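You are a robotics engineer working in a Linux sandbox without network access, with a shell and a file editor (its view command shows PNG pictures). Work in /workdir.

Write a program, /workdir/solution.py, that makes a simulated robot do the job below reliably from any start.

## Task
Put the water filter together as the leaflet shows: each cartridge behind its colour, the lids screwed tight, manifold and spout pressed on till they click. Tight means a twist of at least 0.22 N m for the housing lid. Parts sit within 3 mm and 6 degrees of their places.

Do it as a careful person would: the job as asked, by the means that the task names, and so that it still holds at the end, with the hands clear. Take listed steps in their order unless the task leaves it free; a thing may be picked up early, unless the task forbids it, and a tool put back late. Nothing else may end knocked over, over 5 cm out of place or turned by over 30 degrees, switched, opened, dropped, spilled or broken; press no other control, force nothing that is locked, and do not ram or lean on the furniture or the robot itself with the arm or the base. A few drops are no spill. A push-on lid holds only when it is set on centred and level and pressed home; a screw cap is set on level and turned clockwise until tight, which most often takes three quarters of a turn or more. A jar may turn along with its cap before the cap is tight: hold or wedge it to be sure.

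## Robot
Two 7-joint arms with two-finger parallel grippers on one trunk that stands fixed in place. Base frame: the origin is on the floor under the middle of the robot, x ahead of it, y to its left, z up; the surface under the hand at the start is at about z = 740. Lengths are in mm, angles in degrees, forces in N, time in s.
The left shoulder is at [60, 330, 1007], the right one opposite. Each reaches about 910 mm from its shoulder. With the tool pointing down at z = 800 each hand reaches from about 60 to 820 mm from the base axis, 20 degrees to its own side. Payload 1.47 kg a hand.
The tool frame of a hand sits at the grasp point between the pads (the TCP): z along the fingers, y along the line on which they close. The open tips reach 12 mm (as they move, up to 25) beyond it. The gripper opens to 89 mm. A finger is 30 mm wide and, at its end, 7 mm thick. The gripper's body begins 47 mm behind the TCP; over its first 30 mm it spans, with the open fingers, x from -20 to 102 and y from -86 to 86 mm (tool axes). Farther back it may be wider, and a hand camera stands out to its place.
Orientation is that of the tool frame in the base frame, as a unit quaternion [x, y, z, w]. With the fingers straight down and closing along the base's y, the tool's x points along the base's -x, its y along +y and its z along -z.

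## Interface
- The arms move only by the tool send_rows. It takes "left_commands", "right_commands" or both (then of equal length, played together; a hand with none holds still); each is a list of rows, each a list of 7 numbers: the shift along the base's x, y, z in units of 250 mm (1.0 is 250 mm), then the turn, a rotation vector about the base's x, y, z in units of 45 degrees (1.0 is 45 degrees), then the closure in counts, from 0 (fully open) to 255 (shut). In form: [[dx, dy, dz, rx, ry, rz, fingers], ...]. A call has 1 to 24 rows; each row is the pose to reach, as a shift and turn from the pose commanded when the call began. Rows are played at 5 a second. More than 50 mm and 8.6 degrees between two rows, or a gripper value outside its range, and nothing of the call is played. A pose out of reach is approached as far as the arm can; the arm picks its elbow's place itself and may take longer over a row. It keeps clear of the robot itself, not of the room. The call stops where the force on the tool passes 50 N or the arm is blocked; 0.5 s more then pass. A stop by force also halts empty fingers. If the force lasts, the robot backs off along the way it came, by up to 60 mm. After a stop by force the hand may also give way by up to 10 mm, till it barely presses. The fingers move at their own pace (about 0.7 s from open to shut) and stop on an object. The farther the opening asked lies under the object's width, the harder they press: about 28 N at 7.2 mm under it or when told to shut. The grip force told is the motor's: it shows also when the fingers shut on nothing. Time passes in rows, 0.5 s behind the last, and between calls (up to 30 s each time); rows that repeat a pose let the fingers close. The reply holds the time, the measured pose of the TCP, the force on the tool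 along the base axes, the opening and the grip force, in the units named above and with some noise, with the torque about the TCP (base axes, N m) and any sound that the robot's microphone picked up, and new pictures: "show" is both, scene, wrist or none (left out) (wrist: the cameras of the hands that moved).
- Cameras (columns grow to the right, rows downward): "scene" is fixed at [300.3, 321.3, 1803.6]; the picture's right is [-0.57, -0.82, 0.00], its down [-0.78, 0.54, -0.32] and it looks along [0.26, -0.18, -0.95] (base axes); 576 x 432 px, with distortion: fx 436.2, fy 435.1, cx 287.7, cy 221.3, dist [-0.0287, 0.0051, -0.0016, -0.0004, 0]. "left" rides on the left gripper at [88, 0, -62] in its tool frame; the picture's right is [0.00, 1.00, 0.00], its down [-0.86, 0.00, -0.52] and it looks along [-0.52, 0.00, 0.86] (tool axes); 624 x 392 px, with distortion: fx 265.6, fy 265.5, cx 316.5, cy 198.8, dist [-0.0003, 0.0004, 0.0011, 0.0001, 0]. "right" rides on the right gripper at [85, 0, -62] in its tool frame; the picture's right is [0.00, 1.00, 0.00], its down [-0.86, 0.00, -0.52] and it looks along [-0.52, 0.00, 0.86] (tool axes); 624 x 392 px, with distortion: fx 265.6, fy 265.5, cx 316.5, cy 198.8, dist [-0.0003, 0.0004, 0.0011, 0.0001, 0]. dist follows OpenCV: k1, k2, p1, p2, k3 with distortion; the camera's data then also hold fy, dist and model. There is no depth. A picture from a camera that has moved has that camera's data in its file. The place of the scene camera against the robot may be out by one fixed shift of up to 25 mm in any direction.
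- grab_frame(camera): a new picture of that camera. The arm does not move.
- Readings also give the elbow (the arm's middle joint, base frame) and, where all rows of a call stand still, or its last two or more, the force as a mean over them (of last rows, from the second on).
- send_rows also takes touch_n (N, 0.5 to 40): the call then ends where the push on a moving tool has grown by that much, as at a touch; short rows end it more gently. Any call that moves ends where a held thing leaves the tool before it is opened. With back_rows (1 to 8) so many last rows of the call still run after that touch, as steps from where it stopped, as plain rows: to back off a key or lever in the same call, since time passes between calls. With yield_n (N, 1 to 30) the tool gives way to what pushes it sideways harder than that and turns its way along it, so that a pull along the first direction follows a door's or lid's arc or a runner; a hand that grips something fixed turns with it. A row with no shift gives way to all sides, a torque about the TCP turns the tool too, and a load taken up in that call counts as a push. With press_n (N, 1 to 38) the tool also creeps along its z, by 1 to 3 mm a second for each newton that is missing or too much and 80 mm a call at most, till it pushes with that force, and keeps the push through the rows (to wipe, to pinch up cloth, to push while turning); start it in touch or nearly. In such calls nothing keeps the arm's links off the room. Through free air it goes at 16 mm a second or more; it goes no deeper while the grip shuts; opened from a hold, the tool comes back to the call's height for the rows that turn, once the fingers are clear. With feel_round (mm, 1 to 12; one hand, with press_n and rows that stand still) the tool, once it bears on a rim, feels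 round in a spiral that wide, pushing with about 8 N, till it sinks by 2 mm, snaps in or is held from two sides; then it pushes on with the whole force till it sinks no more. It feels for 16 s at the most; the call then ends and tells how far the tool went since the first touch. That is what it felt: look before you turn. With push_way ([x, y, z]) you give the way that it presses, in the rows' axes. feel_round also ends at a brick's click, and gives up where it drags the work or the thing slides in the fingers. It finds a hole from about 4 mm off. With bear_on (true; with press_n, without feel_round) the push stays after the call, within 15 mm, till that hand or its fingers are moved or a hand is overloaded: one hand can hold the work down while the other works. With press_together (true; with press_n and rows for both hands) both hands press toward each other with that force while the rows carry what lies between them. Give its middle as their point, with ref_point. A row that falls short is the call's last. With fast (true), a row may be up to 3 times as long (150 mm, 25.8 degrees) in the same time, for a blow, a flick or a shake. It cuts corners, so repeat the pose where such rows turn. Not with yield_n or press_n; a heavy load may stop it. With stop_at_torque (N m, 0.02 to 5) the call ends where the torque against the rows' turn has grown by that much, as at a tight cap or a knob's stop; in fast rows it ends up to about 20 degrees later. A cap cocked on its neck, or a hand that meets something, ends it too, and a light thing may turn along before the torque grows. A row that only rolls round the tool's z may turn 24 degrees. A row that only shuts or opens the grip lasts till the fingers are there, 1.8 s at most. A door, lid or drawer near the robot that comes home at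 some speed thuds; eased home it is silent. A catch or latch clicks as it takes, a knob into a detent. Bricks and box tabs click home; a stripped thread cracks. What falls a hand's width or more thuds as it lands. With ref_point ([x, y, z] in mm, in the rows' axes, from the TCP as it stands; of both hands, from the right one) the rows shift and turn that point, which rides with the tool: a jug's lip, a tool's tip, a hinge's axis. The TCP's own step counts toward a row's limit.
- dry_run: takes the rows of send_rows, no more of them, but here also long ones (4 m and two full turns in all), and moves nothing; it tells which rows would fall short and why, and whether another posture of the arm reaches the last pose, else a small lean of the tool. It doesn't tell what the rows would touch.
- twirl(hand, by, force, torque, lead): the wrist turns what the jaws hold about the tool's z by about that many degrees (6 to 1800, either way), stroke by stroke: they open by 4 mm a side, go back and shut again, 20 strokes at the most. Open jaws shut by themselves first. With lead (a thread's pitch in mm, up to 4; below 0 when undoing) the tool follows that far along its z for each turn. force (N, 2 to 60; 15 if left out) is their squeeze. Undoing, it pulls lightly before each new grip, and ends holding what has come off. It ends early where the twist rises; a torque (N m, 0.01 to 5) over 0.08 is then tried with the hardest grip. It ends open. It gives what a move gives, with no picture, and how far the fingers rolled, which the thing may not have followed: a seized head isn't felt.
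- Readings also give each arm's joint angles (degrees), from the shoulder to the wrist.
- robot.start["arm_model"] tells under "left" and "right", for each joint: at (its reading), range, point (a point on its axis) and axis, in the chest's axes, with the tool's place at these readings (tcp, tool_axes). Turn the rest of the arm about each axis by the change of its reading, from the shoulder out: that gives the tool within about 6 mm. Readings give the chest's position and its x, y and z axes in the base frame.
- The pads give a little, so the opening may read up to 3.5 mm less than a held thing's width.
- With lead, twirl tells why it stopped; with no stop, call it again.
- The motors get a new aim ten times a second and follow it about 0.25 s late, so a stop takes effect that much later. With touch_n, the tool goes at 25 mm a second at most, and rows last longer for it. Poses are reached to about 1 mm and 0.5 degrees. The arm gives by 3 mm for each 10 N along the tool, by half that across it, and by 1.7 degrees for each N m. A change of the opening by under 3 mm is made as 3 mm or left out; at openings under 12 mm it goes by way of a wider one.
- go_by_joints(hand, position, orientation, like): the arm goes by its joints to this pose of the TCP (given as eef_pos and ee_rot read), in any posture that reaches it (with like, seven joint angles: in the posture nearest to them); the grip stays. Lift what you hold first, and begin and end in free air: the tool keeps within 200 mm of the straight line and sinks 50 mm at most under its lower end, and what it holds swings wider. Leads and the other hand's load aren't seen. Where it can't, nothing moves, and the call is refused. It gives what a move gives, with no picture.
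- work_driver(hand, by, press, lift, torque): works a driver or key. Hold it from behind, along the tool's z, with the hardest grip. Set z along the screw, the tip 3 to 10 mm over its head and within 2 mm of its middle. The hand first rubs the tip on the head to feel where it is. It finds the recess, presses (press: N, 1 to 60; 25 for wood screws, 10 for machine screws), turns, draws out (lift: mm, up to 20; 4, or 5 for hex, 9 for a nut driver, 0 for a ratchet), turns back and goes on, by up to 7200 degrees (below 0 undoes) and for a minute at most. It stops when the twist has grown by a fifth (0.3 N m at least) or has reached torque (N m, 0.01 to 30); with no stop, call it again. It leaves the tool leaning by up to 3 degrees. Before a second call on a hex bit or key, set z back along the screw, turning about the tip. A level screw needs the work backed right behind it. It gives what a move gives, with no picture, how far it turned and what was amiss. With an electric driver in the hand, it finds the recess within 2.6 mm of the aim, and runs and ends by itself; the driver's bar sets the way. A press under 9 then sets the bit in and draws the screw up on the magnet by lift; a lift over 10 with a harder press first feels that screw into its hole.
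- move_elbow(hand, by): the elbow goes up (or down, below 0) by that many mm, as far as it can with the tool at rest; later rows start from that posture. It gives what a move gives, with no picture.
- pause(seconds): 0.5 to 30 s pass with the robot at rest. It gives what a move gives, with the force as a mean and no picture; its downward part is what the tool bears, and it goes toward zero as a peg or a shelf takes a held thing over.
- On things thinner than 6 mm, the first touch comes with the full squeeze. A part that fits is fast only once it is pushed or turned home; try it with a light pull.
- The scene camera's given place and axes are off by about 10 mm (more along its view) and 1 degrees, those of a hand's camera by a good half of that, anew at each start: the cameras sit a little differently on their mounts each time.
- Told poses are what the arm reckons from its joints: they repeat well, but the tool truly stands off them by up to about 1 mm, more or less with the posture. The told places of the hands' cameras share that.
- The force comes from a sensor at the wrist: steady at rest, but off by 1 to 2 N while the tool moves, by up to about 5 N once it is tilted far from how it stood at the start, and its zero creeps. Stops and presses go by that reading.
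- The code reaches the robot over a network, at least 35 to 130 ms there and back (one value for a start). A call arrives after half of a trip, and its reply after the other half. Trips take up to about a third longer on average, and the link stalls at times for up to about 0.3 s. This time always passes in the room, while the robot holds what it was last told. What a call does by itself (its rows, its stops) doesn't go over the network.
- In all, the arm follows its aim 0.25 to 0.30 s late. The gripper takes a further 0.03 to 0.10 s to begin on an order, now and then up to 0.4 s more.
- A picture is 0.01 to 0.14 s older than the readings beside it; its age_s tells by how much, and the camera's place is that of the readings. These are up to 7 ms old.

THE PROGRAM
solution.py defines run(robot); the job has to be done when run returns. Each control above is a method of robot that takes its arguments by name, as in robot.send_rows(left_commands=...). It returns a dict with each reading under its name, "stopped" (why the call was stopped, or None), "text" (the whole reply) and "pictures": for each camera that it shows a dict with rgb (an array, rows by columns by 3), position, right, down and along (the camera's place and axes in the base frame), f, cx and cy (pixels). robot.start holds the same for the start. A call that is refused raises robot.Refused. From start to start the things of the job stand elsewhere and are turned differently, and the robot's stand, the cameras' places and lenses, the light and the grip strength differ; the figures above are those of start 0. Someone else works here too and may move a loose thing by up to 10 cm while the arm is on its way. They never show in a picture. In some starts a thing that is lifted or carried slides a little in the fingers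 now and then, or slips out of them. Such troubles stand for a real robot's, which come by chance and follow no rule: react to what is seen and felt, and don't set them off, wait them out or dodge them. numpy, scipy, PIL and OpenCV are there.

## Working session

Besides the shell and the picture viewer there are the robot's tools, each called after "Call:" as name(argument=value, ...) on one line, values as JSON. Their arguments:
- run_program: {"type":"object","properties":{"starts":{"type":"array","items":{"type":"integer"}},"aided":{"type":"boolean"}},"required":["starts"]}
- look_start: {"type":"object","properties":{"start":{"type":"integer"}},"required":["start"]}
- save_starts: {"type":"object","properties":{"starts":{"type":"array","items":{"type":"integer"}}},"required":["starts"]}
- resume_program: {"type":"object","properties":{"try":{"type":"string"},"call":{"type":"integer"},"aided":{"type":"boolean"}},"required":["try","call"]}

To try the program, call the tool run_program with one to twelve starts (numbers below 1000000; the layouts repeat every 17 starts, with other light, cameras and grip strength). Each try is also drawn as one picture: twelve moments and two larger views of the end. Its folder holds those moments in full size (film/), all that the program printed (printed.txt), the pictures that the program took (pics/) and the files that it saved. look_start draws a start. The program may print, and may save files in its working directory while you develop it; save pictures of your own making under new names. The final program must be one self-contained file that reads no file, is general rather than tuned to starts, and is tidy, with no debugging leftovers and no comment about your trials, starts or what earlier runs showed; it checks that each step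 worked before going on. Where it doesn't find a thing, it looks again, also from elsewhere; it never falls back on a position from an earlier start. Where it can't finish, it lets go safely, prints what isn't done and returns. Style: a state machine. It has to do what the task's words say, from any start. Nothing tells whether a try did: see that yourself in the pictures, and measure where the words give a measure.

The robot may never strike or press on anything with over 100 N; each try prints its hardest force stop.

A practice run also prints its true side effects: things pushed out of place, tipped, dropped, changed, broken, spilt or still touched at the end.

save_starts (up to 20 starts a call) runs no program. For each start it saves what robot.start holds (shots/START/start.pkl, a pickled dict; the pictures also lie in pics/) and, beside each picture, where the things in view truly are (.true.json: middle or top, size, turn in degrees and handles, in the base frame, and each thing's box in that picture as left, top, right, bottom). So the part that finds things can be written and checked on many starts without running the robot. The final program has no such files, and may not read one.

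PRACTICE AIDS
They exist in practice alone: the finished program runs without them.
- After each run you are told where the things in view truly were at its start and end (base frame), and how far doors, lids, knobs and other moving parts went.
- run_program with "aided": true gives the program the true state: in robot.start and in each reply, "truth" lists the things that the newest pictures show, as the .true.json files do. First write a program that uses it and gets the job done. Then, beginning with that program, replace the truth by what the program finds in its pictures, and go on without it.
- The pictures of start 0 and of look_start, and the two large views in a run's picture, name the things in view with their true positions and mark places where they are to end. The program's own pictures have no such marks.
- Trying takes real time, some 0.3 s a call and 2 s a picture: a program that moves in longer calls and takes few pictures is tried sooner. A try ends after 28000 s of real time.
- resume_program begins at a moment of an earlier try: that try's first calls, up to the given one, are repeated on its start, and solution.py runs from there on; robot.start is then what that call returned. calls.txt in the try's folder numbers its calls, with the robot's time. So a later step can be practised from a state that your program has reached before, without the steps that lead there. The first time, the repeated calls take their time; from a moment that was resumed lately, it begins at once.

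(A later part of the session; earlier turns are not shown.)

```bash
cd /workdir && cat src/f_job.py
```

```text
from src.e_plan import *  # dev


# ---------------------------------------------------------------------------------------------
# The job
# ---------------------------------------------------------------------------------------------

LOOKOUT_HEIGHT = 1070.0
LOOKOUTS = {'left': ((430, 330), (520, 520), (430, 110), (600, 330), (360, 560), (600, 100)),
            'right': ((480, -130), (400, -330), (450, 60), (600, -280))}
CLOSE_LOOKS = ((90, TWISTS[0]), (90, 110), (130, 210), (170, 300))
LID_TORQUE = 0.32
MOST_SETBACKS = 16
ASIDES = 1.3 * np.array([0 * X, 0 * X, X, -X, Y, -Y, X + Y, -X - Y, X - Y, Y - X])


class Step:
    """One part to be put at one place of the base."""

    def __init__(self, part, x, spin=0.0):
        self.part, self.x, self.spin = part, x, spin
        self.setbacks, self.fast, self.done = 0, False, False

    def __str__(self):
        return self.part.name + (f' on housing {SLOTS.index(self.x) + 1}' if self.x in SLOTS else '')

    def place(self, base, height, spin=0.0):
        return base @ Pose([self.x, AXIS_Y, height], turn(Z * (self.spin + spin)))


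class Job:
    """A state machine: each state is a method that returns the next one."""

    def __init__(self, robot):
        readings = dict(robot.start)
        self.left, self.right = Arm(robot, 'left', readings), Arm(robot, 'right', readings)
        self.arm, self.parked = self.left, set()
        self.cartridges = [Cartridge(colour) for colour in ('white', 'black', 'orange')]
        self.ring, self.lid, self.manifold, self.spout = Ring(), Lid(), Manifold(), Spout()
        self.steps = ([Step(cartridge, x) for cartridge, x in zip(self.cartridges, SLOTS)]
                      + [Step(part, x) for part in (self.ring, self.lid) for x in SLOTS]
                      + [Step(self.manifold, RISER_X - 115), Step(self.spout, RISER_X, -90)])
        self.step = self.steps[0]
        self.bases = {}             # the base's pose as each arm sees it
        self.leaflet = None         # where the room that is left to the leaflet begins
        self.trays = {}             # the trays' poses, by the arm on whose side they stand
        self.loose = {step.part: [] for step in self.steps}
        self.views = []             # the latest pictures of the part to be picked
        self.chosen = None          # that part's pose
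        self.held = None            # its pose in the tool while it is in the fingers
        self.shunned = []           # grips that have failed on it
        self.misses = 0             # how often it has met a rim since it was picked
        self.lost_at = None         # where it was last, if it has gone astray

    def run(self):
        setbacks = (self.recover, self.drag, self.put_down, self.lift_off, self.level_ring, self.regrip)
        state = self.survey
        while state != self.finish:
            self.step.setbacks += state in setbacks
            try:
                state = state() if self.step.setbacks < MOST_SETBACKS else self.finish
            except Trouble as trouble:
                print(f'{self.step}: {trouble}')
                state = self.recover
        self.finish()

    # ----- what is known of the table -----

    @property
    def part(self):
        return self.step.part

    @property
    def base(self):
        return self.bases.get(self.arm) or next(iter(self.bases.values()))

    def furniture(self):
        """Obstacles other than the loose parts."""
        blocks = base_blocks(self.base)
        for arm, tray in self.trays.items():
            blocks += tray_blocks(tray, rails=arm is self.left)
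        for step in self.steps:
            if step.done:
                blocks += part_blocks(step.part, step.place(self.base, step.part.home))
        return blocks

    def obstacles(self, but=None):
        blocks = self.furniture() + leaflet_blocks(self.leaflet)
        for part, poses in self.loose.items():
            for pose in poses:
                if pose is not but:
                    blocks += part_blocks(part, pose)
        return blocks

    def grounded(self, part, pose):
        """A fitted pose, set right on what carries the part."""
        if part is not self.ring:
            height = ground(self.furniture(), pose.p[None])[0]
            stands = part is not self.spout and pose.tilt < 5 and abs(height - pose.p[2]) < 10
            return pose.at_height(height) if stands else pose
        if pose.tilt < 3.5:
            pose = Pose(pose.p)
        wall = pose @ spots(circle([0, 0, 0], part.radius, 64))
        above = np.min(wall[:, 2] - 2.5 - ground(self.furniture(), wall, 0.5))
        return pose + Z * -np.clip(above, -3, 3)

    def area(self, middle, radius):
        """A square of the table, short of the leaflet, as a function that gives a grid of any step."""
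        def grid(step):
            points = level_grid(np.array([middle[0], middle[1], 0.0]), radius, step).reshape(-1, 3)
            x, y, _ = (self.leaflet.inverse() @ points).T
            return points[(y < np.where(np.abs(x) < 240, 0, 200)) & (y > -480)]
        return grid

    def note(self, part, views, middle, radius, fallen=False):
        """Looks for a part in some pictures, and keeps what is found in place of older sightings."""
        area = self.area(middle, radius)
        guesses = self.holder_poses(fallen) if part is self.spout else part.search(views, area)
        found = part.locate(views, guesses)
        if fallen:
            found += [pose for pose in part.fallen.locate(views, part.fallen.search(views, area))
                      if all(part.gap(pose, other) > 30 for other in found)]
            del found[1 + sum(step.part is part for step in self.steps):]
        found = [self.grounded(part, pose) for pose in found]
        self.loose[part] = found + [pose for pose in self.loose[part]
                                    if all(part.gap(pose, new) > 30 for new in found)]
        return found

    def holder_poses(self, fallen):
        """How the spout may stand in its holder, into which it may also have fallen back."""
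        if self.right not in self.trays:
            return []
        turns = itertools.product((0, 12), range(0, 360, 10)) if fallen else [(0, 0)]
        return [self.trays[self.right] @ self.spout.holder @ Pose(Z * z, turn(Z * yaw)) for z, yaw in turns]

    def note_tray(self, views):
        """Finds the tray on the working arm's side of the base."""
        tray = Tray()
        middle = self.base @ [-310 * self.arm.side, 0, 0]
        for pose in tray.locate(views, tray.search(views, self.area(middle, 170)))[:1]:
            quarters = round((bearing(self.base.R[:, 0]) - bearing(pose.R[:, 0])) / 90)
            self.trays[self.arm] = pose @ Pose(R=turn(Z * 90 * quarters))

    # ----- getting about -----

    def check_hold(self):
        if self.held and self.arm.opening < 2:
            self.held, self.lost_at = None, self.arm.pose @ self.held @ self.part.centre
            raise Trouble('it slipped out of the fingers')

    def arrive(self, unstopped, goal):
        self.check_hold()
        if not unstopped or norm(self.arm.pose.p - goal.p) > 12:
            raise Trouble('the arm did not get through')

    def go(self, goal):
        self.arrive(self.arm.go(goal), goal)

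    def hand_points(self):
        """Points all over the hand and what it holds, in the tool frame."""
        if not self.held:
            return gripper_points(round(self.arm.width))
        return np.vstack([gripper_points(round(self.part.width)), self.held @ self.part.skin])

    def clear_heights(self, tools):
        """For each tool pose, the least height at which the hand and its load are over all that is near."""
        if not self.bases:
            return np.full(len(tools), 1000.0)
        blocks, points = self.obstacles(), self.hand_points()
        margin, gap = (22, 14) if self.held else (35, 25)
        return np.array([tool.p[2] + gap + np.max(ground(blocks, tool @ points, margin) - (tool @ points)[:, 2])
                         for tool in tools])

    def travel(self, goal):
        """Goes to a pose over whatever stands in the way; a load is carried no higher than need be."""
        arm, stride = self.arm, 30 if self.held else 40
        line = [arm.within_reach(tool) for tool in arm.way_to(goal, stride)]
        heights = self.clear_heights(line)
        if self.held:
            heights = np.maximum(heights, min(line[0].p[2], goal.p[2]))
        else:
            heights = np.maximum(heights.max(), [tool.p[2] for tool in line])
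        heights = np.minimum(np.maximum.accumulate(heights), np.maximum.accumulate(heights[::-1])[::-1])
        way = [arm.pose]

        def add(tool):
            count = math.ceil(max(norm(tool.p - way[-1].p) / 45, 1))
            way.extend(Pose(p, tool.R) for p in np.linspace(way[-1].p, tool.p, count + 1)[1:])

        for k, (tool, next_tool) in enumerate(itertools.pairwise(line)):
            height = max(heights[k], heights[k + 1]) if self.held else heights[k]
            if abs(height - way[-1].p[2]) > 8 and (self.held or k == 0):
                add(arm.within_reach(tool.at_height(height)))
                add(way[-1])
            add(arm.within_reach(next_tool.at_height(height if self.held else heights[k + 1])))
        if norm(way[-1].p - goal.p) > 8:
            add(way[-1])
        add(goal)
        self.arrive(arm.follow(way), goal)

    def hover(self, point, twist=TWISTS[0]):
        return self.arm.within_reach(Pose(point, attitude(self.arm.yaw_for(twist, np.array(point)))))

    def park(self, arm):
        if arm not in self.parked:
            self.arm = arm
            self.travel(self.hover([330, 500 * arm.side, LOOKOUT_HEIGHT], 60))
            self.parked.add(arm)

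    def use(self, arm):
        """Makes an arm the working one, with the other out of its way."""
        self.park(self.right if arm is self.left else self.left)
        self.parked.discard(arm)
        self.arm = arm
        if arm.wound:
            self.travel(self.hover([520, 330 * arm.side, LOOKOUT_HEIGHT], 60))
            arm.unwind()

    def nearest_arm(self, point):
        return self.left if point[1] > 0 else self.right

    def look_out(self, place):
        self.arm.width = FULLY_OPEN
        self.travel(self.hover([*place, LOOKOUT_HEIGHT]))
        return look(self.arm)

    def facing_labels(self, point):
        """The yaw at which the camera stands most nearly on the side of the labels."""
        twist = wrap(self.arm.side * (bearing(self.base.R[:, 1]) - self.arm.azimuth(point)))
        return self.arm.yaw_for(max(twist, TWISTS[0] + 2), point)

    def over(self, tool):
        """A pose raised, if need be, till the hand is clear of everything."""
        return self.arm.within_reach(tool.at_height(max(tool.p[2], *self.clear_heights([tool]))))

    def note_base(self, view):
        """Measures the base anew, by the parts that the next one is set on or else by the labels."""
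        below = {self.manifold: self.lid, self.spout: self.manifold}.get(self.part)
        feet = [step.place(Pose(), below.home).p for step in self.steps if step.part is below]

        def supports(eye):
            return np.vstack([below.outline(eye - foot) + np.r_[foot, 0, 0, 0] for foot in feet])

        def attempts():
            if feet:
                yield self.base, supports, below.signal
            yield self.base, label_outline, 'rgb'
            for guess in spot_base(view, self.base.p, 250):
                yield guess, label_outline, 'rgb'

        for guess, outline, signal in attempts():
            base, quality = refine(guess, (4, 4, 0, 0, 0, 1), outline, [view], signal=signal)
            if quality > 0.6:
                if norm(base.p - self.base.p) > 5:
                    self.bases = dict.fromkeys(self.bases, base)
                self.bases[self.arm] = base
                return True
        return False

    def look_at_base(self):
        """Takes a picture in which the base is measured: from here, or else from before its labels."""
        for aside in (None, 0, -110, 110):
            if aside is not None:
                point = self.base @ [22 + aside, -135 if self.part is self.manifold else -50, 200]
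                yaw = yaw_and_lean(self.arm.pose.R)[0] if self.part is self.manifold else self.facing_labels(point)
                self.travel(self.over(Pose(point, attitude(yaw))))
            view = look(self.arm)
            if self.note_base(view):
                return view
        raise Trouble('the base is not to be seen')

    # ----- planning -----

    def placing_tool(self, arm, held, height):
        """The handiest tool pose that holds the part over its place, or None."""
        options, facing = [], bearing(self.bases[arm].R[:, 1])
        lean = norm(swing(held.R[:, 2], -Z))
        if lean > MOST_LEAN + 2 or held.inverse().p[2] < self.part.lowest_grip:
            return None
        for spin in range(0, 360, 10) if self.part.round else (0,):
            tool = self.step.place(self.bases[arm], height, spin) @ held.inverse()
            if in_range(arm, tool):
                cost = abs(wrap(yaw_and_lean(tool.R)[0] - facing)) + 3 * max(0, 15 - arm.spare_reach(tool))
                options.append((cost, spin, tool))
        points = gripper_points(self.part.gape)
        points = points[points[:, 2] < -20]
        for _, _, tool in sorted(options):
            if lean < 20 or room(self.obstacles(), (tool + Z * (self.part.seat - height)) @ points) > 8:
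                return tool
        return None

    def plan_grip(self, arm, pose):
        """The best grip on the part for an arm, as (cost, tool pose); None if there is none."""
        part = self.part
        if part is self.lid and arm.spare_reach(Pose(self.step.place(self.base, 150).p, DOWN)) < 0:
            return None
        blocks = np.array(self.obstacles(but=pose))
        gaps = side_gaps(blocks, pose.p[None])[0]
        blocks = blocks[gaps <= max(170 if pose.tilt < 40 else 400, gaps.min())]
        points = gripper_points(part.gape)
        options = []
        for tool, cost in part.grips(pose, arm, blocks):
            if in_range(arm, tool) and arm.spare_reach(tool + Z * part.lift) >= 0:
                cost += 0.02 * arm.twist(tool) + 0.2 * max(0, 25 - arm.spare_reach(tool))
                cost += 25 * sum(norm(tool.p - old.p) < 12 and abs(tool.R[:, 1] @ old.R[:, 1]) > 0.8
                                 for old in self.shunned)
                options.append((cost, len(options), tool))
        best = None
        for cost, _, tool in sorted(options):
            if best and cost >= best[0]:
                break
            gap = room(blocks, tool @ points)
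            cost += 2 * max(0, 10 - gap)
            if gap > 1.5:
                if part is not self.ring and not self.placing_tool(arm, tool.inverse() @ pose, part.entry + 12):
                    cost += 100
                best = (cost, tool) if not best or cost < best[0] else best
< truncated lines 318-456 >
... too hemmed in to be gripped toward free room, under the tips of the shut fingers."""
        arm, part, pose = self.arm, self.part, self.chosen
        blocks, skin, hand = np.array(self.obstacles(but=pose)), pose @ part.skin, gripper_points(0)
        skin[:, 2] = max(skin[:, 2].min(), TABLE) + 8

        def worth(way):
            return (sum(room(blocks, skin + way * share) for share in (0.2, 0.5, 0.8))
                    + min(0, arm.spare_reach(Pose(pose.p + way, DOWN)) - 30) / 2)

        way = max((50 * heading(angle) for angle in range(0, 360, 15)), key=worth)
        tops = pose @ part.bulk[:, :3] + part.bulk[:, 3:] * Z
        leans = [0 * X] + [lean * heading(angle) for lean in (20, 40) for angle in range(0, 360, 60)]
        options = []
        for top, yaw, lean in itertools.product(tops[::1 + len(tops) // 5], range(0, 360, 30), leans):
            tool = Pose(top, attitude(yaw, lean)) @ Pose(Z * -tip_length(0))
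            if in_range(arm, tool + Z * 35) and in_range(arm, tool + way):
                gap = min(room(blocks, tool @ hand), room(blocks, tool @ hand + way), 12)
                options.append((norm(lean) / 10 + norm(top - pose @ part.centre) / 20 - gap, len(options), gap, tool))
        if not options or min(options)[2] < 2:
            raise Trouble('there is no way to grip it')
        tool = min(options)[3]
        arm.set_width(0)
        self.travel(tool + Z * 35)
        arm.lower(tool + Z * -4, 2.5)
        arm.go(arm.pose + (way - Z), 3)
        self.go(arm.pose + Z * 35)
        self.loose[part].remove(pose)
        self.loose[part].append(pose + way * 0.7)
        return self.find

    def above(self, tool, pose):
        """A gripping pose, raised till the fingers are over the part."""
        top = max(block[6] for block in part_blocks(self.part, pose))
        return self.arm.within_reach(tool + Z * (top + 12 - np.min((tool @ gripper_points(self.part.gape))[:, 2])))

    def grasp(self, tool, pose):
        arm, part = self.arm, self.part
        arm.set_width(part.gape)
        arm.settle(self.above(tool, pose))
        if part is self.ring:
            arm.settle(tool + tool.R[:, 2] * -9)
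            missing = arm.lower(tool + tool.R[:, 2] * 1.5, 2, 1.2) - 1.5
        else:
            missing = arm.lower(tool, 3, 4)
        if missing > 2.5:
            raise Trouble('the fingers met something on their way down')
        arm.set_width(0)
        if not part.is_gripped(arm.opening):
            raise Trouble('the fingers did not close on it')
        self.held = self.centred(arm.pose.inverse() @ pose)

    def centred(self, held):
        """Where a part is in the tool once the fingers have drawn it between them."""
        if self.part is self.ring:
            return held + Y * (np.sign(held.p[1]) * 23.5 - held.p[1])
        squared = Pose(held.p, turn(swing(held.R[:, 2], unit(held.R[:, 2] * [1, 0, 1]))) @ held.R)
        if self.part is self.manifold:
            squared.R = turn(swing(squared.R[:, 0], unit(squared.R[:, 0] * [1, 0, 1]))) @ squared.R
        return squared + Y * -held.p[1]

    def measure_hold(self, view):
        """Sees how the part sits in the fingers; it is taken to have slid only where that fits clearly better."""
        part, pads = self.part, Pose(Z * (tip_length(self.part.width) - 6))
        camera = self.arm.camera.inverse()
        outline = part.held_outline if norm(swing(self.held.R[:, 2], -Z)) < 30 else part.fallen_outline

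        def fitted(held, slack):
            def moved(x):
                return pads.nudged(x) @ pads.inverse() @ held
            x, quality = fit(lambda x, _: camera @ moved(x), slack, outline, [view], (8, 5, 3, 2), part.signal)
            return quality, moved(x)

        quality, held = fitted(self.held, part.slack)
        if quality < 0.8:
            for slide, angle in itertools.product(range(0, 21, 4), (0, -8, 8)):
                slid = pads.nudged(np.r_[-slide * self.held.R[:, 2], 0, angle, 0]) @ pads.inverse() @ self.held
                option = fitted(slid, np.maximum(part.slack, (1, 0, 3, 0, 5 if angle else 0, 0)))
                if option[0] - 0.12 - 0.01 * abs(angle) > quality:
                    quality, held = option[0] - 0.12 - 0.01 * abs(angle), option[1]
        if part is self.ring or norm(held.p - self.held.p) > 1.6:
            self.held = held
        return quality

    def align(self):
        """Brings the part just over its place, by a picture that shows both."""
        arm, part = self.arm, self.part
        if part is self.ring and (self.measure_hold(look(arm)) < 0.3 or norm(swing(self.held.R[:, 2], -Z)) > 12):
            return self.put_down
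        if not self.placing_tool(arm, self.held, part.entry + 14):
            return self.put_down
        tool = self.over_place()
        for _ in range(4):
            self.travel(tool + self.base.R @ part.lookout)
            view = self.look_at_base()
            if part is not self.spout:
                self.measure_hold(view)
            tool, last = self.over_place(), tool
            if norm(tool.p - last.p) < 4:
                break
        self.travel(tool + Z * part.lookout[2])
        arm.settle(tool + ASIDES[self.misses % len(ASIDES)] + Z * (part.lookout[2] - 4), self.held.p)
        self.check_hold()
        return self.set_on

    def over_place(self):
        tool = self.placing_tool(self.arm, self.held, self.part.entry + 14)
        if not tool:
            raise Trouble('its place is out of reach')
        return tool

    def free_places(self):
        """Roomy places within easy reach, the best first."""
        blocks = np.array(self.obstacles())
        tall = blocks[blocks[:, 6] > TRAY_FLOOR]
        places = [tray @ [x, y, TRAY_FLOOR - TABLE] for tray in self.trays.values()
                  for x, y in itertools.product(range(-90, 91, 30), repeat=2)]
        places += [self.base @ [x, 115, 0] for x in range(-120, 121, 30)]

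        def worth(place):
            return (min(side_gaps(tall, place[None]).min(), 70) - 0.02 * norm(place - self.arm.pose.p)
                    + min(0, self.arm.spare_reach(Pose(place + Z * 60, DOWN)) - 30))

        return sorted(places, key=worth, reverse=True)[:40]

    def parking_tool(self):
        """A tool pose that stands the part on a free place, or else lays it there with its top toward the arm."""
        arm, part, blocks = self.arm, self.part, np.array(self.obstacles())
        skin, hand = self.held @ part.skin, gripper_points(part.gape)
        axis = DOWN @ self.held.R[:, 2]
        righting = swing(axis, Z)
        tilt = norm(righting)
        leans = sorted({min(tilt, MOST_LEAN), *range(-MOST_LEAN, MOST_LEAN + 1, 4)},
                       key=lambda lean: abs(tilt - lean) - 90 if abs(tilt - lean) < part.topples else
                       abs(tilt - lean - 90))
        places = self.free_places()
        for fall, lean in itertools.product((5, 25), leans):
            R = turn(unit(righting) * lean) @ DOWN
            lowest, lowest_of_hand = (skin @ R[2]).min(), (hand @ R[2]).min()
            for place in places if lowest < lowest_of_hand + fall else ():
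                stands = abs(tilt - lean) < part.topples
                best_yaw = arm.yaw_for(90, place) if stands else arm.azimuth(place) + 180 - bearing(axis)
                for yaw in sorted(range(-180, 180, 30), key=abs):
                    tool = Pose(R=turn(Z * (best_yaw + yaw)) @ R)
                    tool += place - (tool @ self.held @ part.centre) * [1, 1, 0] - Z * min(lowest, lowest_of_hand)
                    if in_range(arm, tool + Z * 30) and room(blocks, tool @ np.vstack([hand, skin])) > 8:
                        return tool
        raise Trouble('there is no place to put it down')

    def put_down(self):
        """Puts the part down on a free place, to grip it anew."""
        tool = self.parking_tool()
        self.travel(tool + Z * 22)
        self.arm.lower(tool + Z * -5, 2)
        self.check_hold()
        self.loose[self.part].append(self.grounded(self.part, self.arm.pose @ self.held))
        self.let_go()
        self.shunned = []
        return self.find

    def let_go(self):
        self.arm.set_width(self.part.gape)
        self.held = None
        self.go(self.arm.within_reach(self.arm.pose + Z * 30))

    def height_held(self):
        """The height of the held part's foot above the table."""
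        return (self.arm.pose @ self.held.p)[2] - TABLE

    def set_on(self):
        """Lowers the part onto its place by feel."""
        arm, part = self.arm, self.part
        seat = arm.pose + Z * (part.seat - self.height_held())
        if part is self.ring:
            arm.lower(seat + Z * -2, 2, 1.5)
            self.check_hold()
            return self.release
        arm.lower(seat + Z * max(part.entry - part.seat - 10, -2), 3)
        self.check_hold()
        if part is self.spout and self.height_held() > part.seat + part.drop:
            arm.stay(3, press_n=8, feel_round=5, push_way=[0, 0, -1])
            return self.press
        if self.height_held() < part.entry - 2.5:
            arm.lower(arm.pose.at_height(seat.p[2] - 2), 6, 4)
        self.check_hold()
        return self.lift_off if self.height_held() > part.seat + part.drop else self.fastening()

    def fastening(self):
        return {self.lid: self.screw, self.manifold: self.press, self.spout: self.press}.get(self.part, self.release)

    def lift_off(self):
        """Lifts a part that has not gone home, to try again a little to the side, unless it is held there."""
        self.misses += 1
        free = self.arm.go(self.arm.pose + Z * (self.part.entry + 14 - self.height_held()), 3, touch_n=7)
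        self.check_hold()
        if not free:
            return self.fastening()
        return self.align if self.misses < 5 or self.part is self.spout else self.put_down

    def release(self):
        self.let_go()
        return self.check

    def screw(self):
        """Turns the lid till it is tight; one that is held askew is first gripped anew."""
        arm = self.arm
        if norm(yaw_and_lean(arm.pose.R)[1]) > 1.5 or norm(self.held.p[:2]) > 1.5:
            return self.release
        self.held = None
        reply = arm.command('twirl', hand=arm.name, by=1100, force=25, torque=LID_TORQUE, lead=3)
        self.step.fast = 'torque asked' in str(reply['stopped'])
        return self.release

    def press(self):
        self.arm.press()
        self.check_hold()
        self.step.fast = self.arm.clicked
        return self.release if self.step.fast else self.lift_off

    def sight_in_place(self):
        """The part's pose on or just over its place, as seen from both sides; None if it is not there."""
        arm, part = self.arm, self.part
        arm.width = FULLY_OPEN
        point = self.step.place(self.base, part.home + max(part.height + 55, 100)).p
        tool = Pose(point, attitude(self.facing_labels(point)))
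        near = np.array([-55, 100, 0] if part is self.ring else [0, 50, 0])
        for shift in (near, np.array([-25, 75, -10]), np.array([15, 30, -25])):
            views = []
            for side in (1, -1):
                self.travel(self.over(tool @ Pose(shift * [1, side, 1])))
                views.append(look(arm))
            self.note_base(views[-1])
            home = self.step.place(self.base, part.home)
            spread = (2, 2, 2, 2, 2, 0 if part.round else 2)
            pose, quality = max((refine(guess, spread, part.seated_outline, views, signal=part.signal)
                                 for guess in part.landings(home)), key=lambda fitted: fitted[1])
            self.quality = quality  # dev
            if quality > 0.38 and agreement(views, part.mark[0], (pose @ part.mark[1])[None])[0] > 0.4:
                return pose
        return None

    def check(self):
        """Looks whether the part is home, and chooses the remedy if it is not."""
        part, step = self.part, self.step
        self.chosen = self.sight_in_place()
        home = step.place(self.base, part.home).p
        if not self.chosen:
            self.lost_at = home
            raise Trouble('it is not in its place')
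        if self.chosen.p[2] > home[2] + 3.5 or self.chosen.tilt > 6:
            return self.level_ring if part is self.ring else self.regrip
        if not step.fast and self.fastening() != self.release:
            return self.regrip
        step.done = True
        return self.next_step

    def regrip(self):
        """Takes hold of a part that stands on its place but is not yet fast."""
        pose = Pose(self.chosen.p, self.step.place(self.base, 0).R)
        grips = [(cost + 0.02 * self.arm.twist(tool), k, tool)
                 for k, (tool, cost) in enumerate(self.part.top_grips(pose)) if in_range(self.arm, tool)]
        if not grips:
            raise Trouble('there is no way to grip it')
        tool = min(grips)[2]
        self.travel(self.above(tool, pose))
        self.grasp(tool, pose)
        return self.lift_off if self.fastening() == self.release else self.fastening()

    def level_ring(self):
        """Levers a ring that hangs on the neck level by pressing its high side down and outward."""
        arm, ring = self.arm, self.chosen
        axis = self.step.place(self.base, NECK_TOP).p
        high = bearing(-ring.R[:, 2]) if ring.tilt > 6 else bearing(axis - ring.p)
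        tools = [Pose(axis + Z * tip_length(41), attitude(high + angle)) for angle in (90, -90)]
        tool = min(tools, key=lambda tool: abs(arm.twist(tool) - 120))
        arm.set_width(41)
        self.travel(tool + Z * 28)
        arm.settle(tool + Z * 11)
        arm.lower(tool, 5, 1)
        arm.set_width(49)
        arm.lower(tool + Z * -12, 5, 1.5)
        self.go(tool + Z * 28)
        return self.check

    def recover(self):
        """Frees the hand, so that the step can be tried again."""
        if not self.held:
            self.arm.set_width(max(self.arm.width, self.part.gape))
        self.arm.go(self.arm.within_reach(self.arm.pose + Z * 40), 5, touch_n=8)
        self.check_hold()
        if self.held:
            return self.put_down
        if len(self.bases) < 2:
            return self.survey
        return self.find if self.lost_at is None else self.seek

    def finish(self):
        """Sets down whatever is still held, takes the hands away and reports."""
        if self.held:
            with contextlib.suppress(Trouble):
                self.put_down()
        if self.held:
            with contextlib.suppress(Trouble):
                self.arm.lower(self.arm.pose.at_height(TABLE + 30), 3, 4)
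                self.let_go()
        for arm in (self.arm, self.left, self.right):
            with contextlib.suppress(Trouble):
                self.park(arm)
        undone = [str(step) for step in self.steps if not step.done]
        print('Not done: ' + ', '.join(undone) if undone else 'The water filter is put together.')


def run(robot):
    Job(robot).run()
```

```bash
cd /workdir && sed -n 316,460p src/f_job.py
```

```text
                    cost += 100
                best = (cost, tool) if not best or cost < best[0] else best
        return best

    # ----- states -----

    def survey(self):
        """Finds the base, calibrates both hand cameras on it and sees what lies around it."""
        for arm, parts in ((self.right, (self.lid, self.manifold, self.spout)),
                           (self.left, (*self.cartridges, self.ring))):
            self.use(arm)
            if arm not in self.bases:
                self.bases[arm] = self.calibrate()
            views = [self.look_out((self.base @ [-x * arm.side, y, 0])[:2]) for x, y in ((260, -170), (430, -110))]
            self.note_tray(views)
            for view, part in itertools.product(views, parts):
                self.note(part, [view], self.base @ [-250 * arm.side, 0, 0], 380)
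        return self.next_step

    def calibrate(self):
        arm = self.arm
        rough = list(self.bases.values())
        for place in sorted(LOOKOUTS[arm.name], key=lambda place: abs(place[1] - 100)):
            rough = rough or spot_base(self.look_out(place), [550, place[1]], 400)
        if not rough:
            raise Trouble('the base is not to be seen')
        point, ahead = rough[0] @ [22, LABEL_Y, 200], bearing(rough[0].R[:, 1])
        front = arm.yaw_for(max(wrap(arm.side * (ahead - arm.azimuth(point))), TWISTS[0]), point)
        views = []
        for yaw, rise, lean in ((front, 80, 0), (front, -5, 22), (front, 0, 0),
                                (ahead + 90 * arm.side, 0, 0), (ahead + 275 * arm.side, 0, 0)):
            tool = Pose(point + Z * rise - heading(yaw) * (25 + 2.5 * lean), attitude(yaw, -lean * heading(yaw + 90)))
            self.go(arm.within_reach(tool))
            views.append(look(arm))
        base, quality = calibrate(arm, views, rough[0])
        if quality < 0.45:
            raise Trouble('the camera could not be calibrated')
        behind = (base @ (np.arange(110, 300, 3)[:, None] * Y)) * [1, 1, 0]
        leaflet = Leaflet()
        found = leaflet.locate(views, leaflet.search(views, lambda _: behind))
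        self.leaflet = found[0] if found else self.leaflet or base @ Pose(160 * Y)
        return base

    def next_step(self):
        for step in self.steps:
            if not step.done:
                self.step, self.shunned = step, []
                return self.find
        return self.finish

    def find(self):
        """Chooses a part and an arm for it, and looks at the part from close by."""
        plans = [(plan[0] + 0.05 * norm(pose.p - arm.shoulder), k, arm, pose) for k, (arm, pose) in
                 enumerate(itertools.product((self.left, self.right), self.loose[self.part]))
                 if (plan := self.plan_grip(arm, pose))]
        if plans:
            _, _, arm, pose = min(plans)
        elif self.loose[self.part]:
            pose = self.loose[self.part][-1]
            arm = self.nearest_arm(pose.p)
        else:
            return self.sweep
        self.use(arm)
        arm.width, part = FULLY_OPEN, self.part
        self.loose[part].remove(pose)
        self.views = []
        upright = part.aspect(pose) is part
        for k, tool in enumerate(self.close_looks(pose), 1):
            self.travel(self.over(tool))
            self.views.append(look(arm))
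            last = k == len(CLOSE_LOOKS)
            if last or upright and k >= part.looks:
                for new in self.note(part, self.views, pose @ part.centre, 140, fallen=last):
                    if part.gap(new, pose) < 30:
                        self.chosen = new
                        return self.find if upright and part.aspect(new) is not part else self.pick
        raise Trouble('it is not where it was seen')

    def close_looks(self, pose):
        """Tool poses from which to see the part; a fallen one is seen from both ends and both sides."""
        arm, part = self.arm, self.part
        top = np.array([*(pose @ part.centre)[:2], max(block[6] for block in part_blocks(part, pose))])
        if part.aspect(pose) is part:
            return [self.hover(top + Z * rise, twist + 7 * (self.step.setbacks % 4)) for rise, twist in CLOSE_LOOKS]
        first = arm.twist(Pose(top, attitude(bearing(pose.R[:, 2])))) % 90
        return [self.hover(top + Z * 110 - 70 * heading(arm.yaw_for(twist, top)), twist)
                for twist in np.clip(first + 90 * np.arange(4), *TWISTS)]

    def seek(self):
        """Looks from all round for a part that has gone astray."""
        point, self.lost_at = self.lost_at, None
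        if norm((point - self.step.place(self.base, 0).p)[:2]) < 45 and self.sight_in_place():
            return self.check
        self.use(self.nearest_arm(point))
        self.arm.width = FULLY_OPEN
        views = []
        for twist in (30, 120, 210, 300):
            self.travel(self.over(self.hover([*point[:2], 980], twist)))
            views.append(look(self.arm))
        self.note(self.part, views, point, 250, fallen=True)
        return self.find

    def sweep(self):
        """Looks all over the table for the part."""
        first = self.left if self.part in (*self.cartridges, self.ring) else self.right
        for arm in (first, self.right if first is self.left else self.left):
            self.use(arm)
            views = []
            for x, y in LOOKOUTS[arm.name]:
                views.append(self.look_out((x - 25 * (self.step.setbacks % 3), y)))
                self.note(self.part, views[-1:], [x + 120, y], 380)
            self.note_tray(views)
            self.note(self.part, views, [600, 300 * arm.side], 420, fallen=True)
            if self.loose[self.part]:
                return self.find
        self.step.setbacks += 3
        raise Trouble('it is nowhere to be seen')

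    def pick(self):
        """Grips the chosen part, after a last look from just above, and lifts it."""
        arm, part, pose = self.arm, self.part, self.chosen
        plan = self.plan_grip(arm, pose)
        if not plan:
            return self.drag
        tool, aspect = plan[1], part.aspect(pose)
        self.travel(self.above(tool, pose))
        view = look(arm)
        if aspect.refine(pose, [view], (1, 1, 1, 1, 1, 1))[1] < 0.85 * aspect.good_fit:
            raise Trouble('it is not where it was seen')
        grip = pose.inverse() @ tool
        pose = self.grounded(part, aspect.refine(pose, self.views + [view])[0])
        tool = pose @ grip if part is not self.ring and aspect is part else Pose((pose @ grip).p, tool.R)
        self.shunned.append(tool)
        self.grasp(tool, pose)
        self.loose[part].remove(self.chosen)
        self.misses, arm.clicked = 0, False
        self.go(arm.pose + Z * part.lift)
        return self.align

    def drag(self):
        """Draws a part that is too hemmed in to be gripped toward free room, under the tips of the shut fingers."""
        arm, part, pose = self.arm, self.part, self.chosen
        blocks, skin, hand = np.array(self.obstacles(but=pose)), pose @ part.skin, gripper_points(0)
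        skin[:, 2] = max(skin[:, 2].min(), TABLE) + 8
```

Call:
resume_program(try="039_start9", call=132, aided=true)

```text
start 9: the program crashed; ended at 284 s after 0 calls; force stops 0; side effects: none; picture: runs/040_start9/film.png
truly, at the start (base frame, mm): water filter base middle [435.0, 160.0, 817.0], turned -90.0 degrees; sediment cartridge middle [523.0, 465.0, 796.0], turned 18.0 degrees; sealing ring middle [457.0, 566.0, 758.0], turned 89.0 degrees; carbon cartridge middle [543.0, 377.0, 796.0], turned -89.0 degrees; sealing ring middle [363.0, 465.0, 755.0], turned 149.0 degrees; mineral cartridge middle [535.0, 549.0, 796.0], turned -72.0 degrees; sealing ring middle [361.0, 364.0, 756.0], turned 141.0 degrees; housing lid middle [404.0, -72.0, 772.0], turned -94.0 degrees; housing lid middle [398.0, -155.0, 772.0], turned -94.0 degrees; housing lid middle [392.0, -238.0, 772.0], turned -94.0 degrees; pipe manifold middle [488.0, -161.0, 767.0], turned -94.0 degrees; swivel spout middle [563.0, -162.0, 795.0], turned 176.0 degrees; cartridge tray middle [482.0, 459.0, 748.0], turned -89.0 degrees; filter lid tray middle [473.0, -160.0, 758.0], turned -94.0 degrees; water filter leaflet middle [748.0, 163.0, 873.0], turned -94.0 degrees
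truly, at the end (base frame, mm): water filter base middle [435.0, 160.0, 817.0], turned -90.0 degrees; sediment cartridge middle [445.0, 266.0, 820.0], turned -103.0 degrees; sealing ring middle [457.0, 566.0, 758.0], turned 89.0 degrees; carbon cartridge middle [645.0, 270.0, 758.0], turned 176.0 degrees; sealing ring middle [363.0, 465.0, 755.0], turned 149.0 degrees; mineral cartridge middle [535.0, 549.0, 796.0], turned -72.0 degrees; sealing ring middle [361.0, 364.0, 756.0], turned 141.0 degrees; housing lid middle [404.0, -72.0, 772.0], turned -94.0 degrees; housing lid middle [398.0, -155.0, 772.0], turned -94.0 degrees; housing lid middle [392.0, -238.0, 772.0], turned -94.0 degrees; pipe manifold middle [488.0, -161.0, 767.0], turned -94.0 degrees; swivel spout middle [563.0, -162.0, 795.0], turned 176.0 degrees; water filter leaflet middle [748.0, 163.0, 873.0], turned -94.0 degrees; cartridge tray middle [482.0, 459.0, 748.0], turned -89.0 degrees
Traceback (most recent call last):
  File "solution.py", line 2, in run
    def run(robot): devrun.run(robot, resume='039_start9', skip=(2,3,4,5,6,7,8,9,10))
                    ~~~~~~~~~~^^^^^^^^^^^^^^^^^^^^^^^^^^^^^^^^^^^^^^^^^^^^^^^^^^^^^^^
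  File "/workdir/devrun.py", line 105, in run
    job.run()
    ~~~~~~~^^
  File "/workdir/src/f_job.py", line 61, in run
    state = state() if self.step.setbacks < MOST_SETBACKS else self.finish
            ~~~~~^^
  File "/workdir/devrun.py", line 104, in <lambda>
    now = restore(job, resume); first = [getattr(job, state or now)]; sv = job.survey; job.survey = lambda: (first.pop() if first else sv)()
                                                                                                            ~~~~~~~~~~~~~~~~~~~~~~~~~~~~~~^^
  File "/workdir/devrun.py", line 82, in g
    if name == 'pick': log('   tool', job.shunned[-1].p, 'lean', yaw_and_lean(job.shunned[-1].R)[1], 'twist', round(a.twist(job.shunned[-1])), 'opening', a.opening, 'held', job.held.p)
                                      ~~~~~~~~~~~^^^^
IndexError: list index out of range
```

```bash
cd /workdir && sed -i "s/if name == 'pick': log(/if name == 'pick' and job.held: log(/" devrun.py
```

```text
(no output)
```

Call:
resume_program(try="039_start9", call=132, aided=true)

```text
start 9: the program ran to its end; ended at 940 s after 213 calls; force stops 0; side effects: none; picture: runs/041_start9/film.png
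truly, at the start (base frame, mm): water filter base middle [435.0, 160.0, 817.0], turned -90.0 degrees; sediment cartridge middle [523.0, 465.0, 796.0], turned 18.0 degrees; sealing ring middle [457.0, 566.0, 758.0], turned 89.0 degrees; carbon cartridge middle [543.0, 377.0, 796.0], turned -89.0 degrees; sealing ring middle [363.0, 465.0, 755.0], turned 149.0 degrees; mineral cartridge middle [535.0, 549.0, 796.0], turned -72.0 degrees; sealing ring middle [361.0, 364.0, 756.0], turned 141.0 degrees; housing lid middle [404.0, -72.0, 772.0], turned -94.0 degrees; housing lid middle [398.0, -155.0, 772.0], turned -94.0 degrees; housing lid middle [392.0, -238.0, 772.0], turned -94.0 degrees; pipe manifold middle [488.0, -161.0, 767.0], turned -94.0 degrees; swivel spout middle [563.0, -162.0, 795.0], turned 176.0 degrees; cartridge tray middle [482.0, 459.0, 748.0], turned -89.0 degrees; filter lid tray middle [473.0, -160.0, 758.0], turned -94.0 degrees; water filter leaflet middle [748.0, 163.0, 873.0], turned -94.0 degrees
truly, at the end (base frame, mm): water filter base middle [435.0, 160.0, 817.0], turned -90.0 degrees; sediment cartridge middle [445.0, 266.0, 820.0], turned -103.0 degrees; sealing ring middle [457.0, 566.0, 758.0], turned 89.0 degrees; carbon cartridge middle [644.0, 269.0, 758.0], turned 176.0 degrees; mineral cartridge middle [535.0, 549.0, 796.0], turned -72.0 degrees; sealing ring middle [361.0, 364.0, 756.0], turned 141.0 degrees; housing lid middle [404.0, -72.0, 772.0], turned -94.0 degrees; housing lid middle [398.0, -155.0, 772.0], turned -94.0 degrees; housing lid middle [392.0, -238.0, 772.0], turned -94.0 degrees; pipe manifold middle [488.0, -161.0, 767.0], turned -94.0 degrees; swivel spout middle [563.0, -162.0, 795.0], turned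 176.0 degrees; cartridge tray middle [482.0, 459.0, 748.0], turned -89.0 degrees
```

```bash
cd /workdir && cat runs/041_start9/log.txt | cut -c1-200 | head -80; ls runs/041_start9 | head -30; cat src/a_motion.py
```

```text
resume /workdir/runs/039_start9/j0132_pick.pk 0.34142135623723324
#0 0s pick [black cartridge on housing 2]
#0 0s drag [black cartridge on housing 2]
#7 309s find [black cartridge on housing 2]
   TROUBLE it is not where it was seen left [619.6 323.4 935. ] 88.8
   > black cartridge on housing 2: it is not where it was seen
#15 328s recover [black cartridge on housing 2]
#17 341s find [black cartridge on housing 2]
   left [640.3 221.2 757.9] err [ 0.9  1.1 -0.6] tilt 90.6/90
#26 366s pick [black cartridge on housing 2]
#26 366s drag [black cartridge on housing 2]
#33 394s find [black cartridge on housing 2]
   TROUBLE it is not where it was seen left [618.4 323.5 934.2] 88.8
   > black cartridge on housing 2: it is not where it was seen
#41 412s recover [black cartridge on housing 2]
#43 423s find [black cartridge on housing 2]
   left [639.8 220.1 757.7] err [ 0.3  1.  -0.7] tilt 90.5/90
#54 450s pick [black cartridge on housing 2]
#54 450s drag [black cartridge on housing 2]
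#61 478s find [black cartridge on housing 2]
   TROUBLE it is not where it was seen left [617.9 322.7 935.4] 88.8
   > black cartridge on housing 2: it is not where it was seen
#69 497s recover [black cartridge on housing 2]
#71 507s find [black cartridge on housing 2]
   left [640.7 221.1 757.7] err [ 0.1  1.  -0.6] tilt 90.3/90
#82 535s pick [black cartridge on housing 2]
#82 535s drag [black cartridge on housing 2]
#89 562s find [black cartridge on housing 2]
   TROUBLE it is not where it was seen left [618.8 323.9 935. ] 88.8
   > black cartridge on housing 2: it is not where it was seen
#97 580s recover [black cartridge on housing 2]
#99 593s find [black cartridge on housing 2]
   left [640.8 220.7 757.7] err [-0.1  0.6 -0.6] tilt 90.3/90
#110 620s pick [black cartridge on housing 2]
#110 620s drag [black cartridge on housing 2]
#118 649s find [black cartridge on housing 2]
   TROUBLE it is not where it was seen left [617.9 323.  935.2] 88.8
   > black cartridge on housing 2: it is not where it was seen
#126 667s recover [black cartridge on housing 2]
#128 680s find [black cartridge on housing 2]
   left [641. 221. 758.] err [ 1.2 -0.1 -0.4] tilt 90.5/90
#139 707s pick [black cartridge on housing 2]
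#139 707s drag [black cartridge on housing 2]
#146 734s find [black cartridge on housing 2]
   TROUBLE it is not where it was seen left [618.7 322.9 934.5] 88.8
   > black cartridge on housing 2: it is not where it was seen
#154 753s recover [black cartridge on housing 2]
#156 766s find [black cartridge on housing 2]
   left [640.4 220.4 757.8] err [ 0.7  0.3 -0.5] tilt 90.2/90
#167 791s pick [black cartridge on housing 2]
#167 791s drag [black cartridge on housing 2]
#175 820s find [black cartridge on housing 2]
   TROUBLE it is not where it was seen left [618.2 323.5 934.5] 88.8
   > black cartridge on housing 2: it is not where it was seen
#183 839s recover [black cartridge on housing 2]
#185 851s find [black cartridge on housing 2]
   left [641.1 219.9 758.3] err [ 0.6  0.7 -0.2] tilt 90.6/90
#196 877s pick [black cartridge on housing 2]
#196 877s drag [black cartridge on housing 2]
#203 904s find [black cartridge on housing 2]
   TROUBLE it is not where it was seen left [619.2 321.8 934.8] 88.8
   > black cartridge on housing 2: it is not where it was seen
#211 923s finish [black cartridge on housing 2]
   > Not done: black cartridge on housing 2
calls.txt
film
film.png
j0000_drag.pk
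j0000_pick.pk
j0007_find.pk
j0015_recover.pk
j0017_find.pk
j0026_drag.pk
j0026_pick.pk
j0033_find.pk
j0041_recover.pk
j0043_find.pk
j0054_drag.pk
j0054_pick.pk
j0061_find.pk
j0069_recover.pk
j0071_find.pk
j0082_drag.pk
j0082_pick.pk
j0089_find.pk
j0097_recover.pk
j0099_find.pk
j0110_drag.pk
j0110_pick.pk
j0118_find.pk
j0126_recover.pk
j0128_find.pk
j0139_drag.pk
j0139_pick.pk
"""Puts the water filter together: cartridges, sealing rings, lids, manifold, spout.

Lengths are in mm, angles in degrees, forces in N. Every part's own frame has its origin in the
middle of its foot and z along its axis.
"""
import collections
import contextlib
import functools
import itertools
import math

import cv2
import numpy as np
from scipy.optimize import least_squares
from scipy.spatial.transform import Rotation

TABLE = 740.0
X, Y, Z = np.eye(3)


class Trouble(Exception):
    """A step did not work."""


# ---------------------------------------------------------------------------------------------
# Geometry
# ---------------------------------------------------------------------------------------------

def norm(v):
    return float(np.linalg.norm(v))


def unit(v):
    return np.asarray(v, float) / max(norm(v), 1e-9)


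def turn(vector):
    """Rotation matrix of a rotation vector in degrees."""
    return cv2.Rodrigues(np.radians(np.asarray(vector, float)))[0]


def turn_vector(matrix):
    return Rotation.from_matrix(matrix).as_rotvec(degrees=True)


def swing(a, b):
    """Rotation vector of the shortest turn from direction a to direction b."""
    axis = np.cross(a, b)
    return unit(axis) * math.degrees(math.atan2(norm(axis), np.dot(a, b)))


def bearing(v):
    return math.degrees(math.atan2(v[1], v[0]))


def heading(angle):
    return np.array([math.cos(math.radians(angle)), math.sin(math.radians(angle)), 0.0])


def wrap(angle):
    return (angle + 180) % 360 - 180


class Pose:
    """A rigid placement; `a @ b` chains two of them, `a @ points` carries points."""

    def __init__(self, p=(0, 0, 0), R=np.eye(3)):
        self.p, self.R = np.array(p, float), R

    def __matmul__(self, other):
        if isinstance(other, Pose):
            return Pose(self @ other.p, self.R @ other.R)
        return np.asarray(other, float) @ self.R.T + self.p

    def __add__(self, shift):
        return Pose(self.p + shift, self.R)

    def inverse(self):
        return Pose(-self.p @ self.R, self.R.T)

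    def nudged(self, step):
        """Shifted by step[:3] and turned about its origin by step[3:], in the outer axes."""
        return Pose(self.p + step[:3], turn(step[3:]) @ self.R)

    def at_height(self, z):
        return Pose([self.p[0], self.p[1], z], self.R)

    @property
    def tilt(self):
        return norm(swing(Z, self.R[:, 2]))


DOWN = np.diag([-1.0, 1.0, -1.0])


def attitude(yaw, lean=(0, 0, 0)):
    """The tool pointing down, turned by yaw and then leaned by a level rotation vector."""
    return turn(lean) @ turn(Z * yaw) @ DOWN


def yaw_and_lean(R):
    lean = swing(Z, -R[:, 2])
    return bearing(turn(-lean) @ -R[:, 0]), lean


# ---------------------------------------------------------------------------------------------
# The robot
# ---------------------------------------------------------------------------------------------

FULLY_OPEN = 88.7
CAMERA = Pose([87, 0, -62], turn(Y * -31.15) @ turn(Z * 90))
TWISTS = (28, 322)


def tip_length(opening):
    """How far the finger tips stand beyond the TCP."""
    return float(np.interp(opening, [0, 5.4, 18.7, 33.3, 47.3, 61.2, 74.8, 88.7],
                           [23.7, 24.3, 24.4, 24.1, 22.7, 20.3, 16.8, 11.6]))


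class Arm:
    """One arm with its gripper and its camera.

    Its twist is the tool's yaw as the wrist feels it: counted from the line that leads away from
    the shoulder, in the sense in which the last joint has room.
    """

    def __init__(self, robot, name, readings):
        self.robot, self.name, self.readings = robot, name, readings
        self.side = 1 if name == 'left' else -1
        self.shoulder = np.array([60.0, 330.0 * self.side, 1007.0])
        self.width = FULLY_OPEN
        self.camera = CAMERA
        self.white = np.full(3, 160, np.float32)
        self.clicked = False

    def read(self, what):
        return self.readings[f'{self.name}_{what}']

    @property
    def pose(self):
        return Pose(self.read('eef_pos'), Rotation.from_quat(self.read('ee_rot')).as_matrix())

    @property
    def opening(self):
        return self.read('opening')

    @property
    def force(self):
        return np.array(self.read('ft_force'), float)

    def azimuth(self, point):
        return bearing(point - self.shoulder)

    def yaw_for(self, twist, point):
        return self.azimuth(point) + self.side * twist

    def twist(self, pose):
        return self.side * (yaw_and_lean(pose.R)[0] - self.azimuth(pose.p)) % 360

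    def spare_reach(self, pose):
        """How much farther the wrist could stretch than this pose asks."""
        axis = pose.R[:, 2]
        flange = pose.p - 247 * axis - self.shoulder
        wrist = flange - 76 * unit(flange - axis * np.dot(flange, axis))
        return 648 - norm(wrist)

    def within_reach(self, pose):
        """The pose, drawn toward the shoulder as far as need be."""
        inward = -heading(self.azimuth(pose.p))
        for _ in range(80):
            if self.spare_reach(pose) >= 0:
                break
            pose = pose + inward * 5
        return pose

    def command(self, control, **options):
        try:
            reply = getattr(self.robot, control)(**options)
        except self.robot.Refused as refusal:
            raise Trouble(f'the robot refused a move ({refusal})') from refusal
        self.readings.update(reply)
        self.clicked |= any(sound in str(reply.get('heard')) for sound in ('snap', 'click'))
        return reply

    def send(self, steps, **options):
        """Plays (shift, turn vector) steps, all counted from the pose last commanded."""
        count = int(np.clip(round((FULLY_OPEN - self.width) / 0.347), 0, 255))
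        rows = [[float(x) for x in (*np.divide(shift, 250), *np.divide(angle, 45))] + [count]
                for shift, angle in steps]
        return self.command('send_rows', **{f'{self.name}_commands': rows}, **options)

    def stay(self, rows=1, **options):
        return self.send([(np.zeros(3), np.zeros(3))] * rows, **options)

    def set_width(self, width):
        self.width = width
        self.stay(2)

    def way_to(self, goal, stride):
        """Poses in a straight line from here to a goal, with the wrist rolling the way it has room."""
        start = self.pose
        (yaw, lean), (_, last_lean) = yaw_and_lean(start.R), yaw_and_lean(goal.R)
        twist = self.twist(start)
        twist += 360 * round((self.read('joint angles')[6] + 165 - twist) / 360)
        last_twist = (self.twist(goal) + 10) % 360 - 10
        roll = self.side * (last_twist - twist) + self.azimuth(goal.p) - self.azimuth(start.p)
        count = math.ceil(max(norm(goal.p - start.p) / stride,
                              math.hypot(roll, norm(last_lean - lean)) / 7.5, 1))
        return [Pose(start.p + (goal.p - start.p) * share,
                     attitude(yaw + roll * share, lean + (last_lean - lean) * share))
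                for share in np.arange(count + 1) / count]

    def follow(self, way, **options):
        """Moves through poses, the first being the present one; tells whether nothing stopped it."""
        for first in range(0, len(way) - 1, 22):
            start, *leg = way[first:first + 23]
            steps = [(pose.p - start.p, turn_vector(pose.R @ start.R.T)) for pose in leg]
            if self.send(steps, **options)['stopped']:
                return False
        return True

    def go(self, goal, stride=40.0, **options):
        return self.follow(self.way_to(goal, stride), **options)

    @property
    def wound(self):
        """Whether the elbow has crept round the arm, which would run the shoulder into its stop."""
        return abs(self.read('joint angles')[2]) > 30

    def unwind(self):
        pose, roll = self.pose, self.read('joint angles')[6]
        with contextlib.suppress(Trouble):
            self.command('go_by_joints', hand=self.name, position=pose.p.tolist(),
                         orientation=Rotation.from_matrix(pose.R).as_quat().tolist(),
                         like=[-self.azimuth(pose.p), 0, 0, 100, 0, 80, roll])

    def settle(self, goal, point=np.zeros(3)):
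        """Moves to a pose until a point that rides with the tool is closely in its place."""
        for _ in range(4):
            self.go(goal)
            if norm(self.pose @ point - goal @ point) < 0.4:
                break

    def lower(self, goal, force, stride=2.0):
        """Feels its way to a pose; gives the distance that was left when it met something."""
        for _ in range(3):
            before = self.pose.p
            if self.go(goal, stride, touch_n=force) or norm(self.pose.p - before) < 0.7:
                break
        return norm(goal.p - self.pose.p)

    def press(self):
        """Pushes down until something clicks, steering against side forces; then eases off."""
        start, rest = self.pose.p, self.force
        inward = -heading(self.azimuth(start))
        pushed = np.zeros(3)
        for _ in range(24):
            force = self.force - rest
            if self.clicked or norm(force) > 44 or start[2] - self.pose.p[2] > 12:
                break
            step = force * [0.4, 0.4, 0] + 0.43 * inward - 3 * Z
            pushed += step
            if self.send([(step, np.zeros(3))] * 2)['stopped']:
                return
        self.send([(self.pose.p - start - pushed, np.zeros(3))] * 2)
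```

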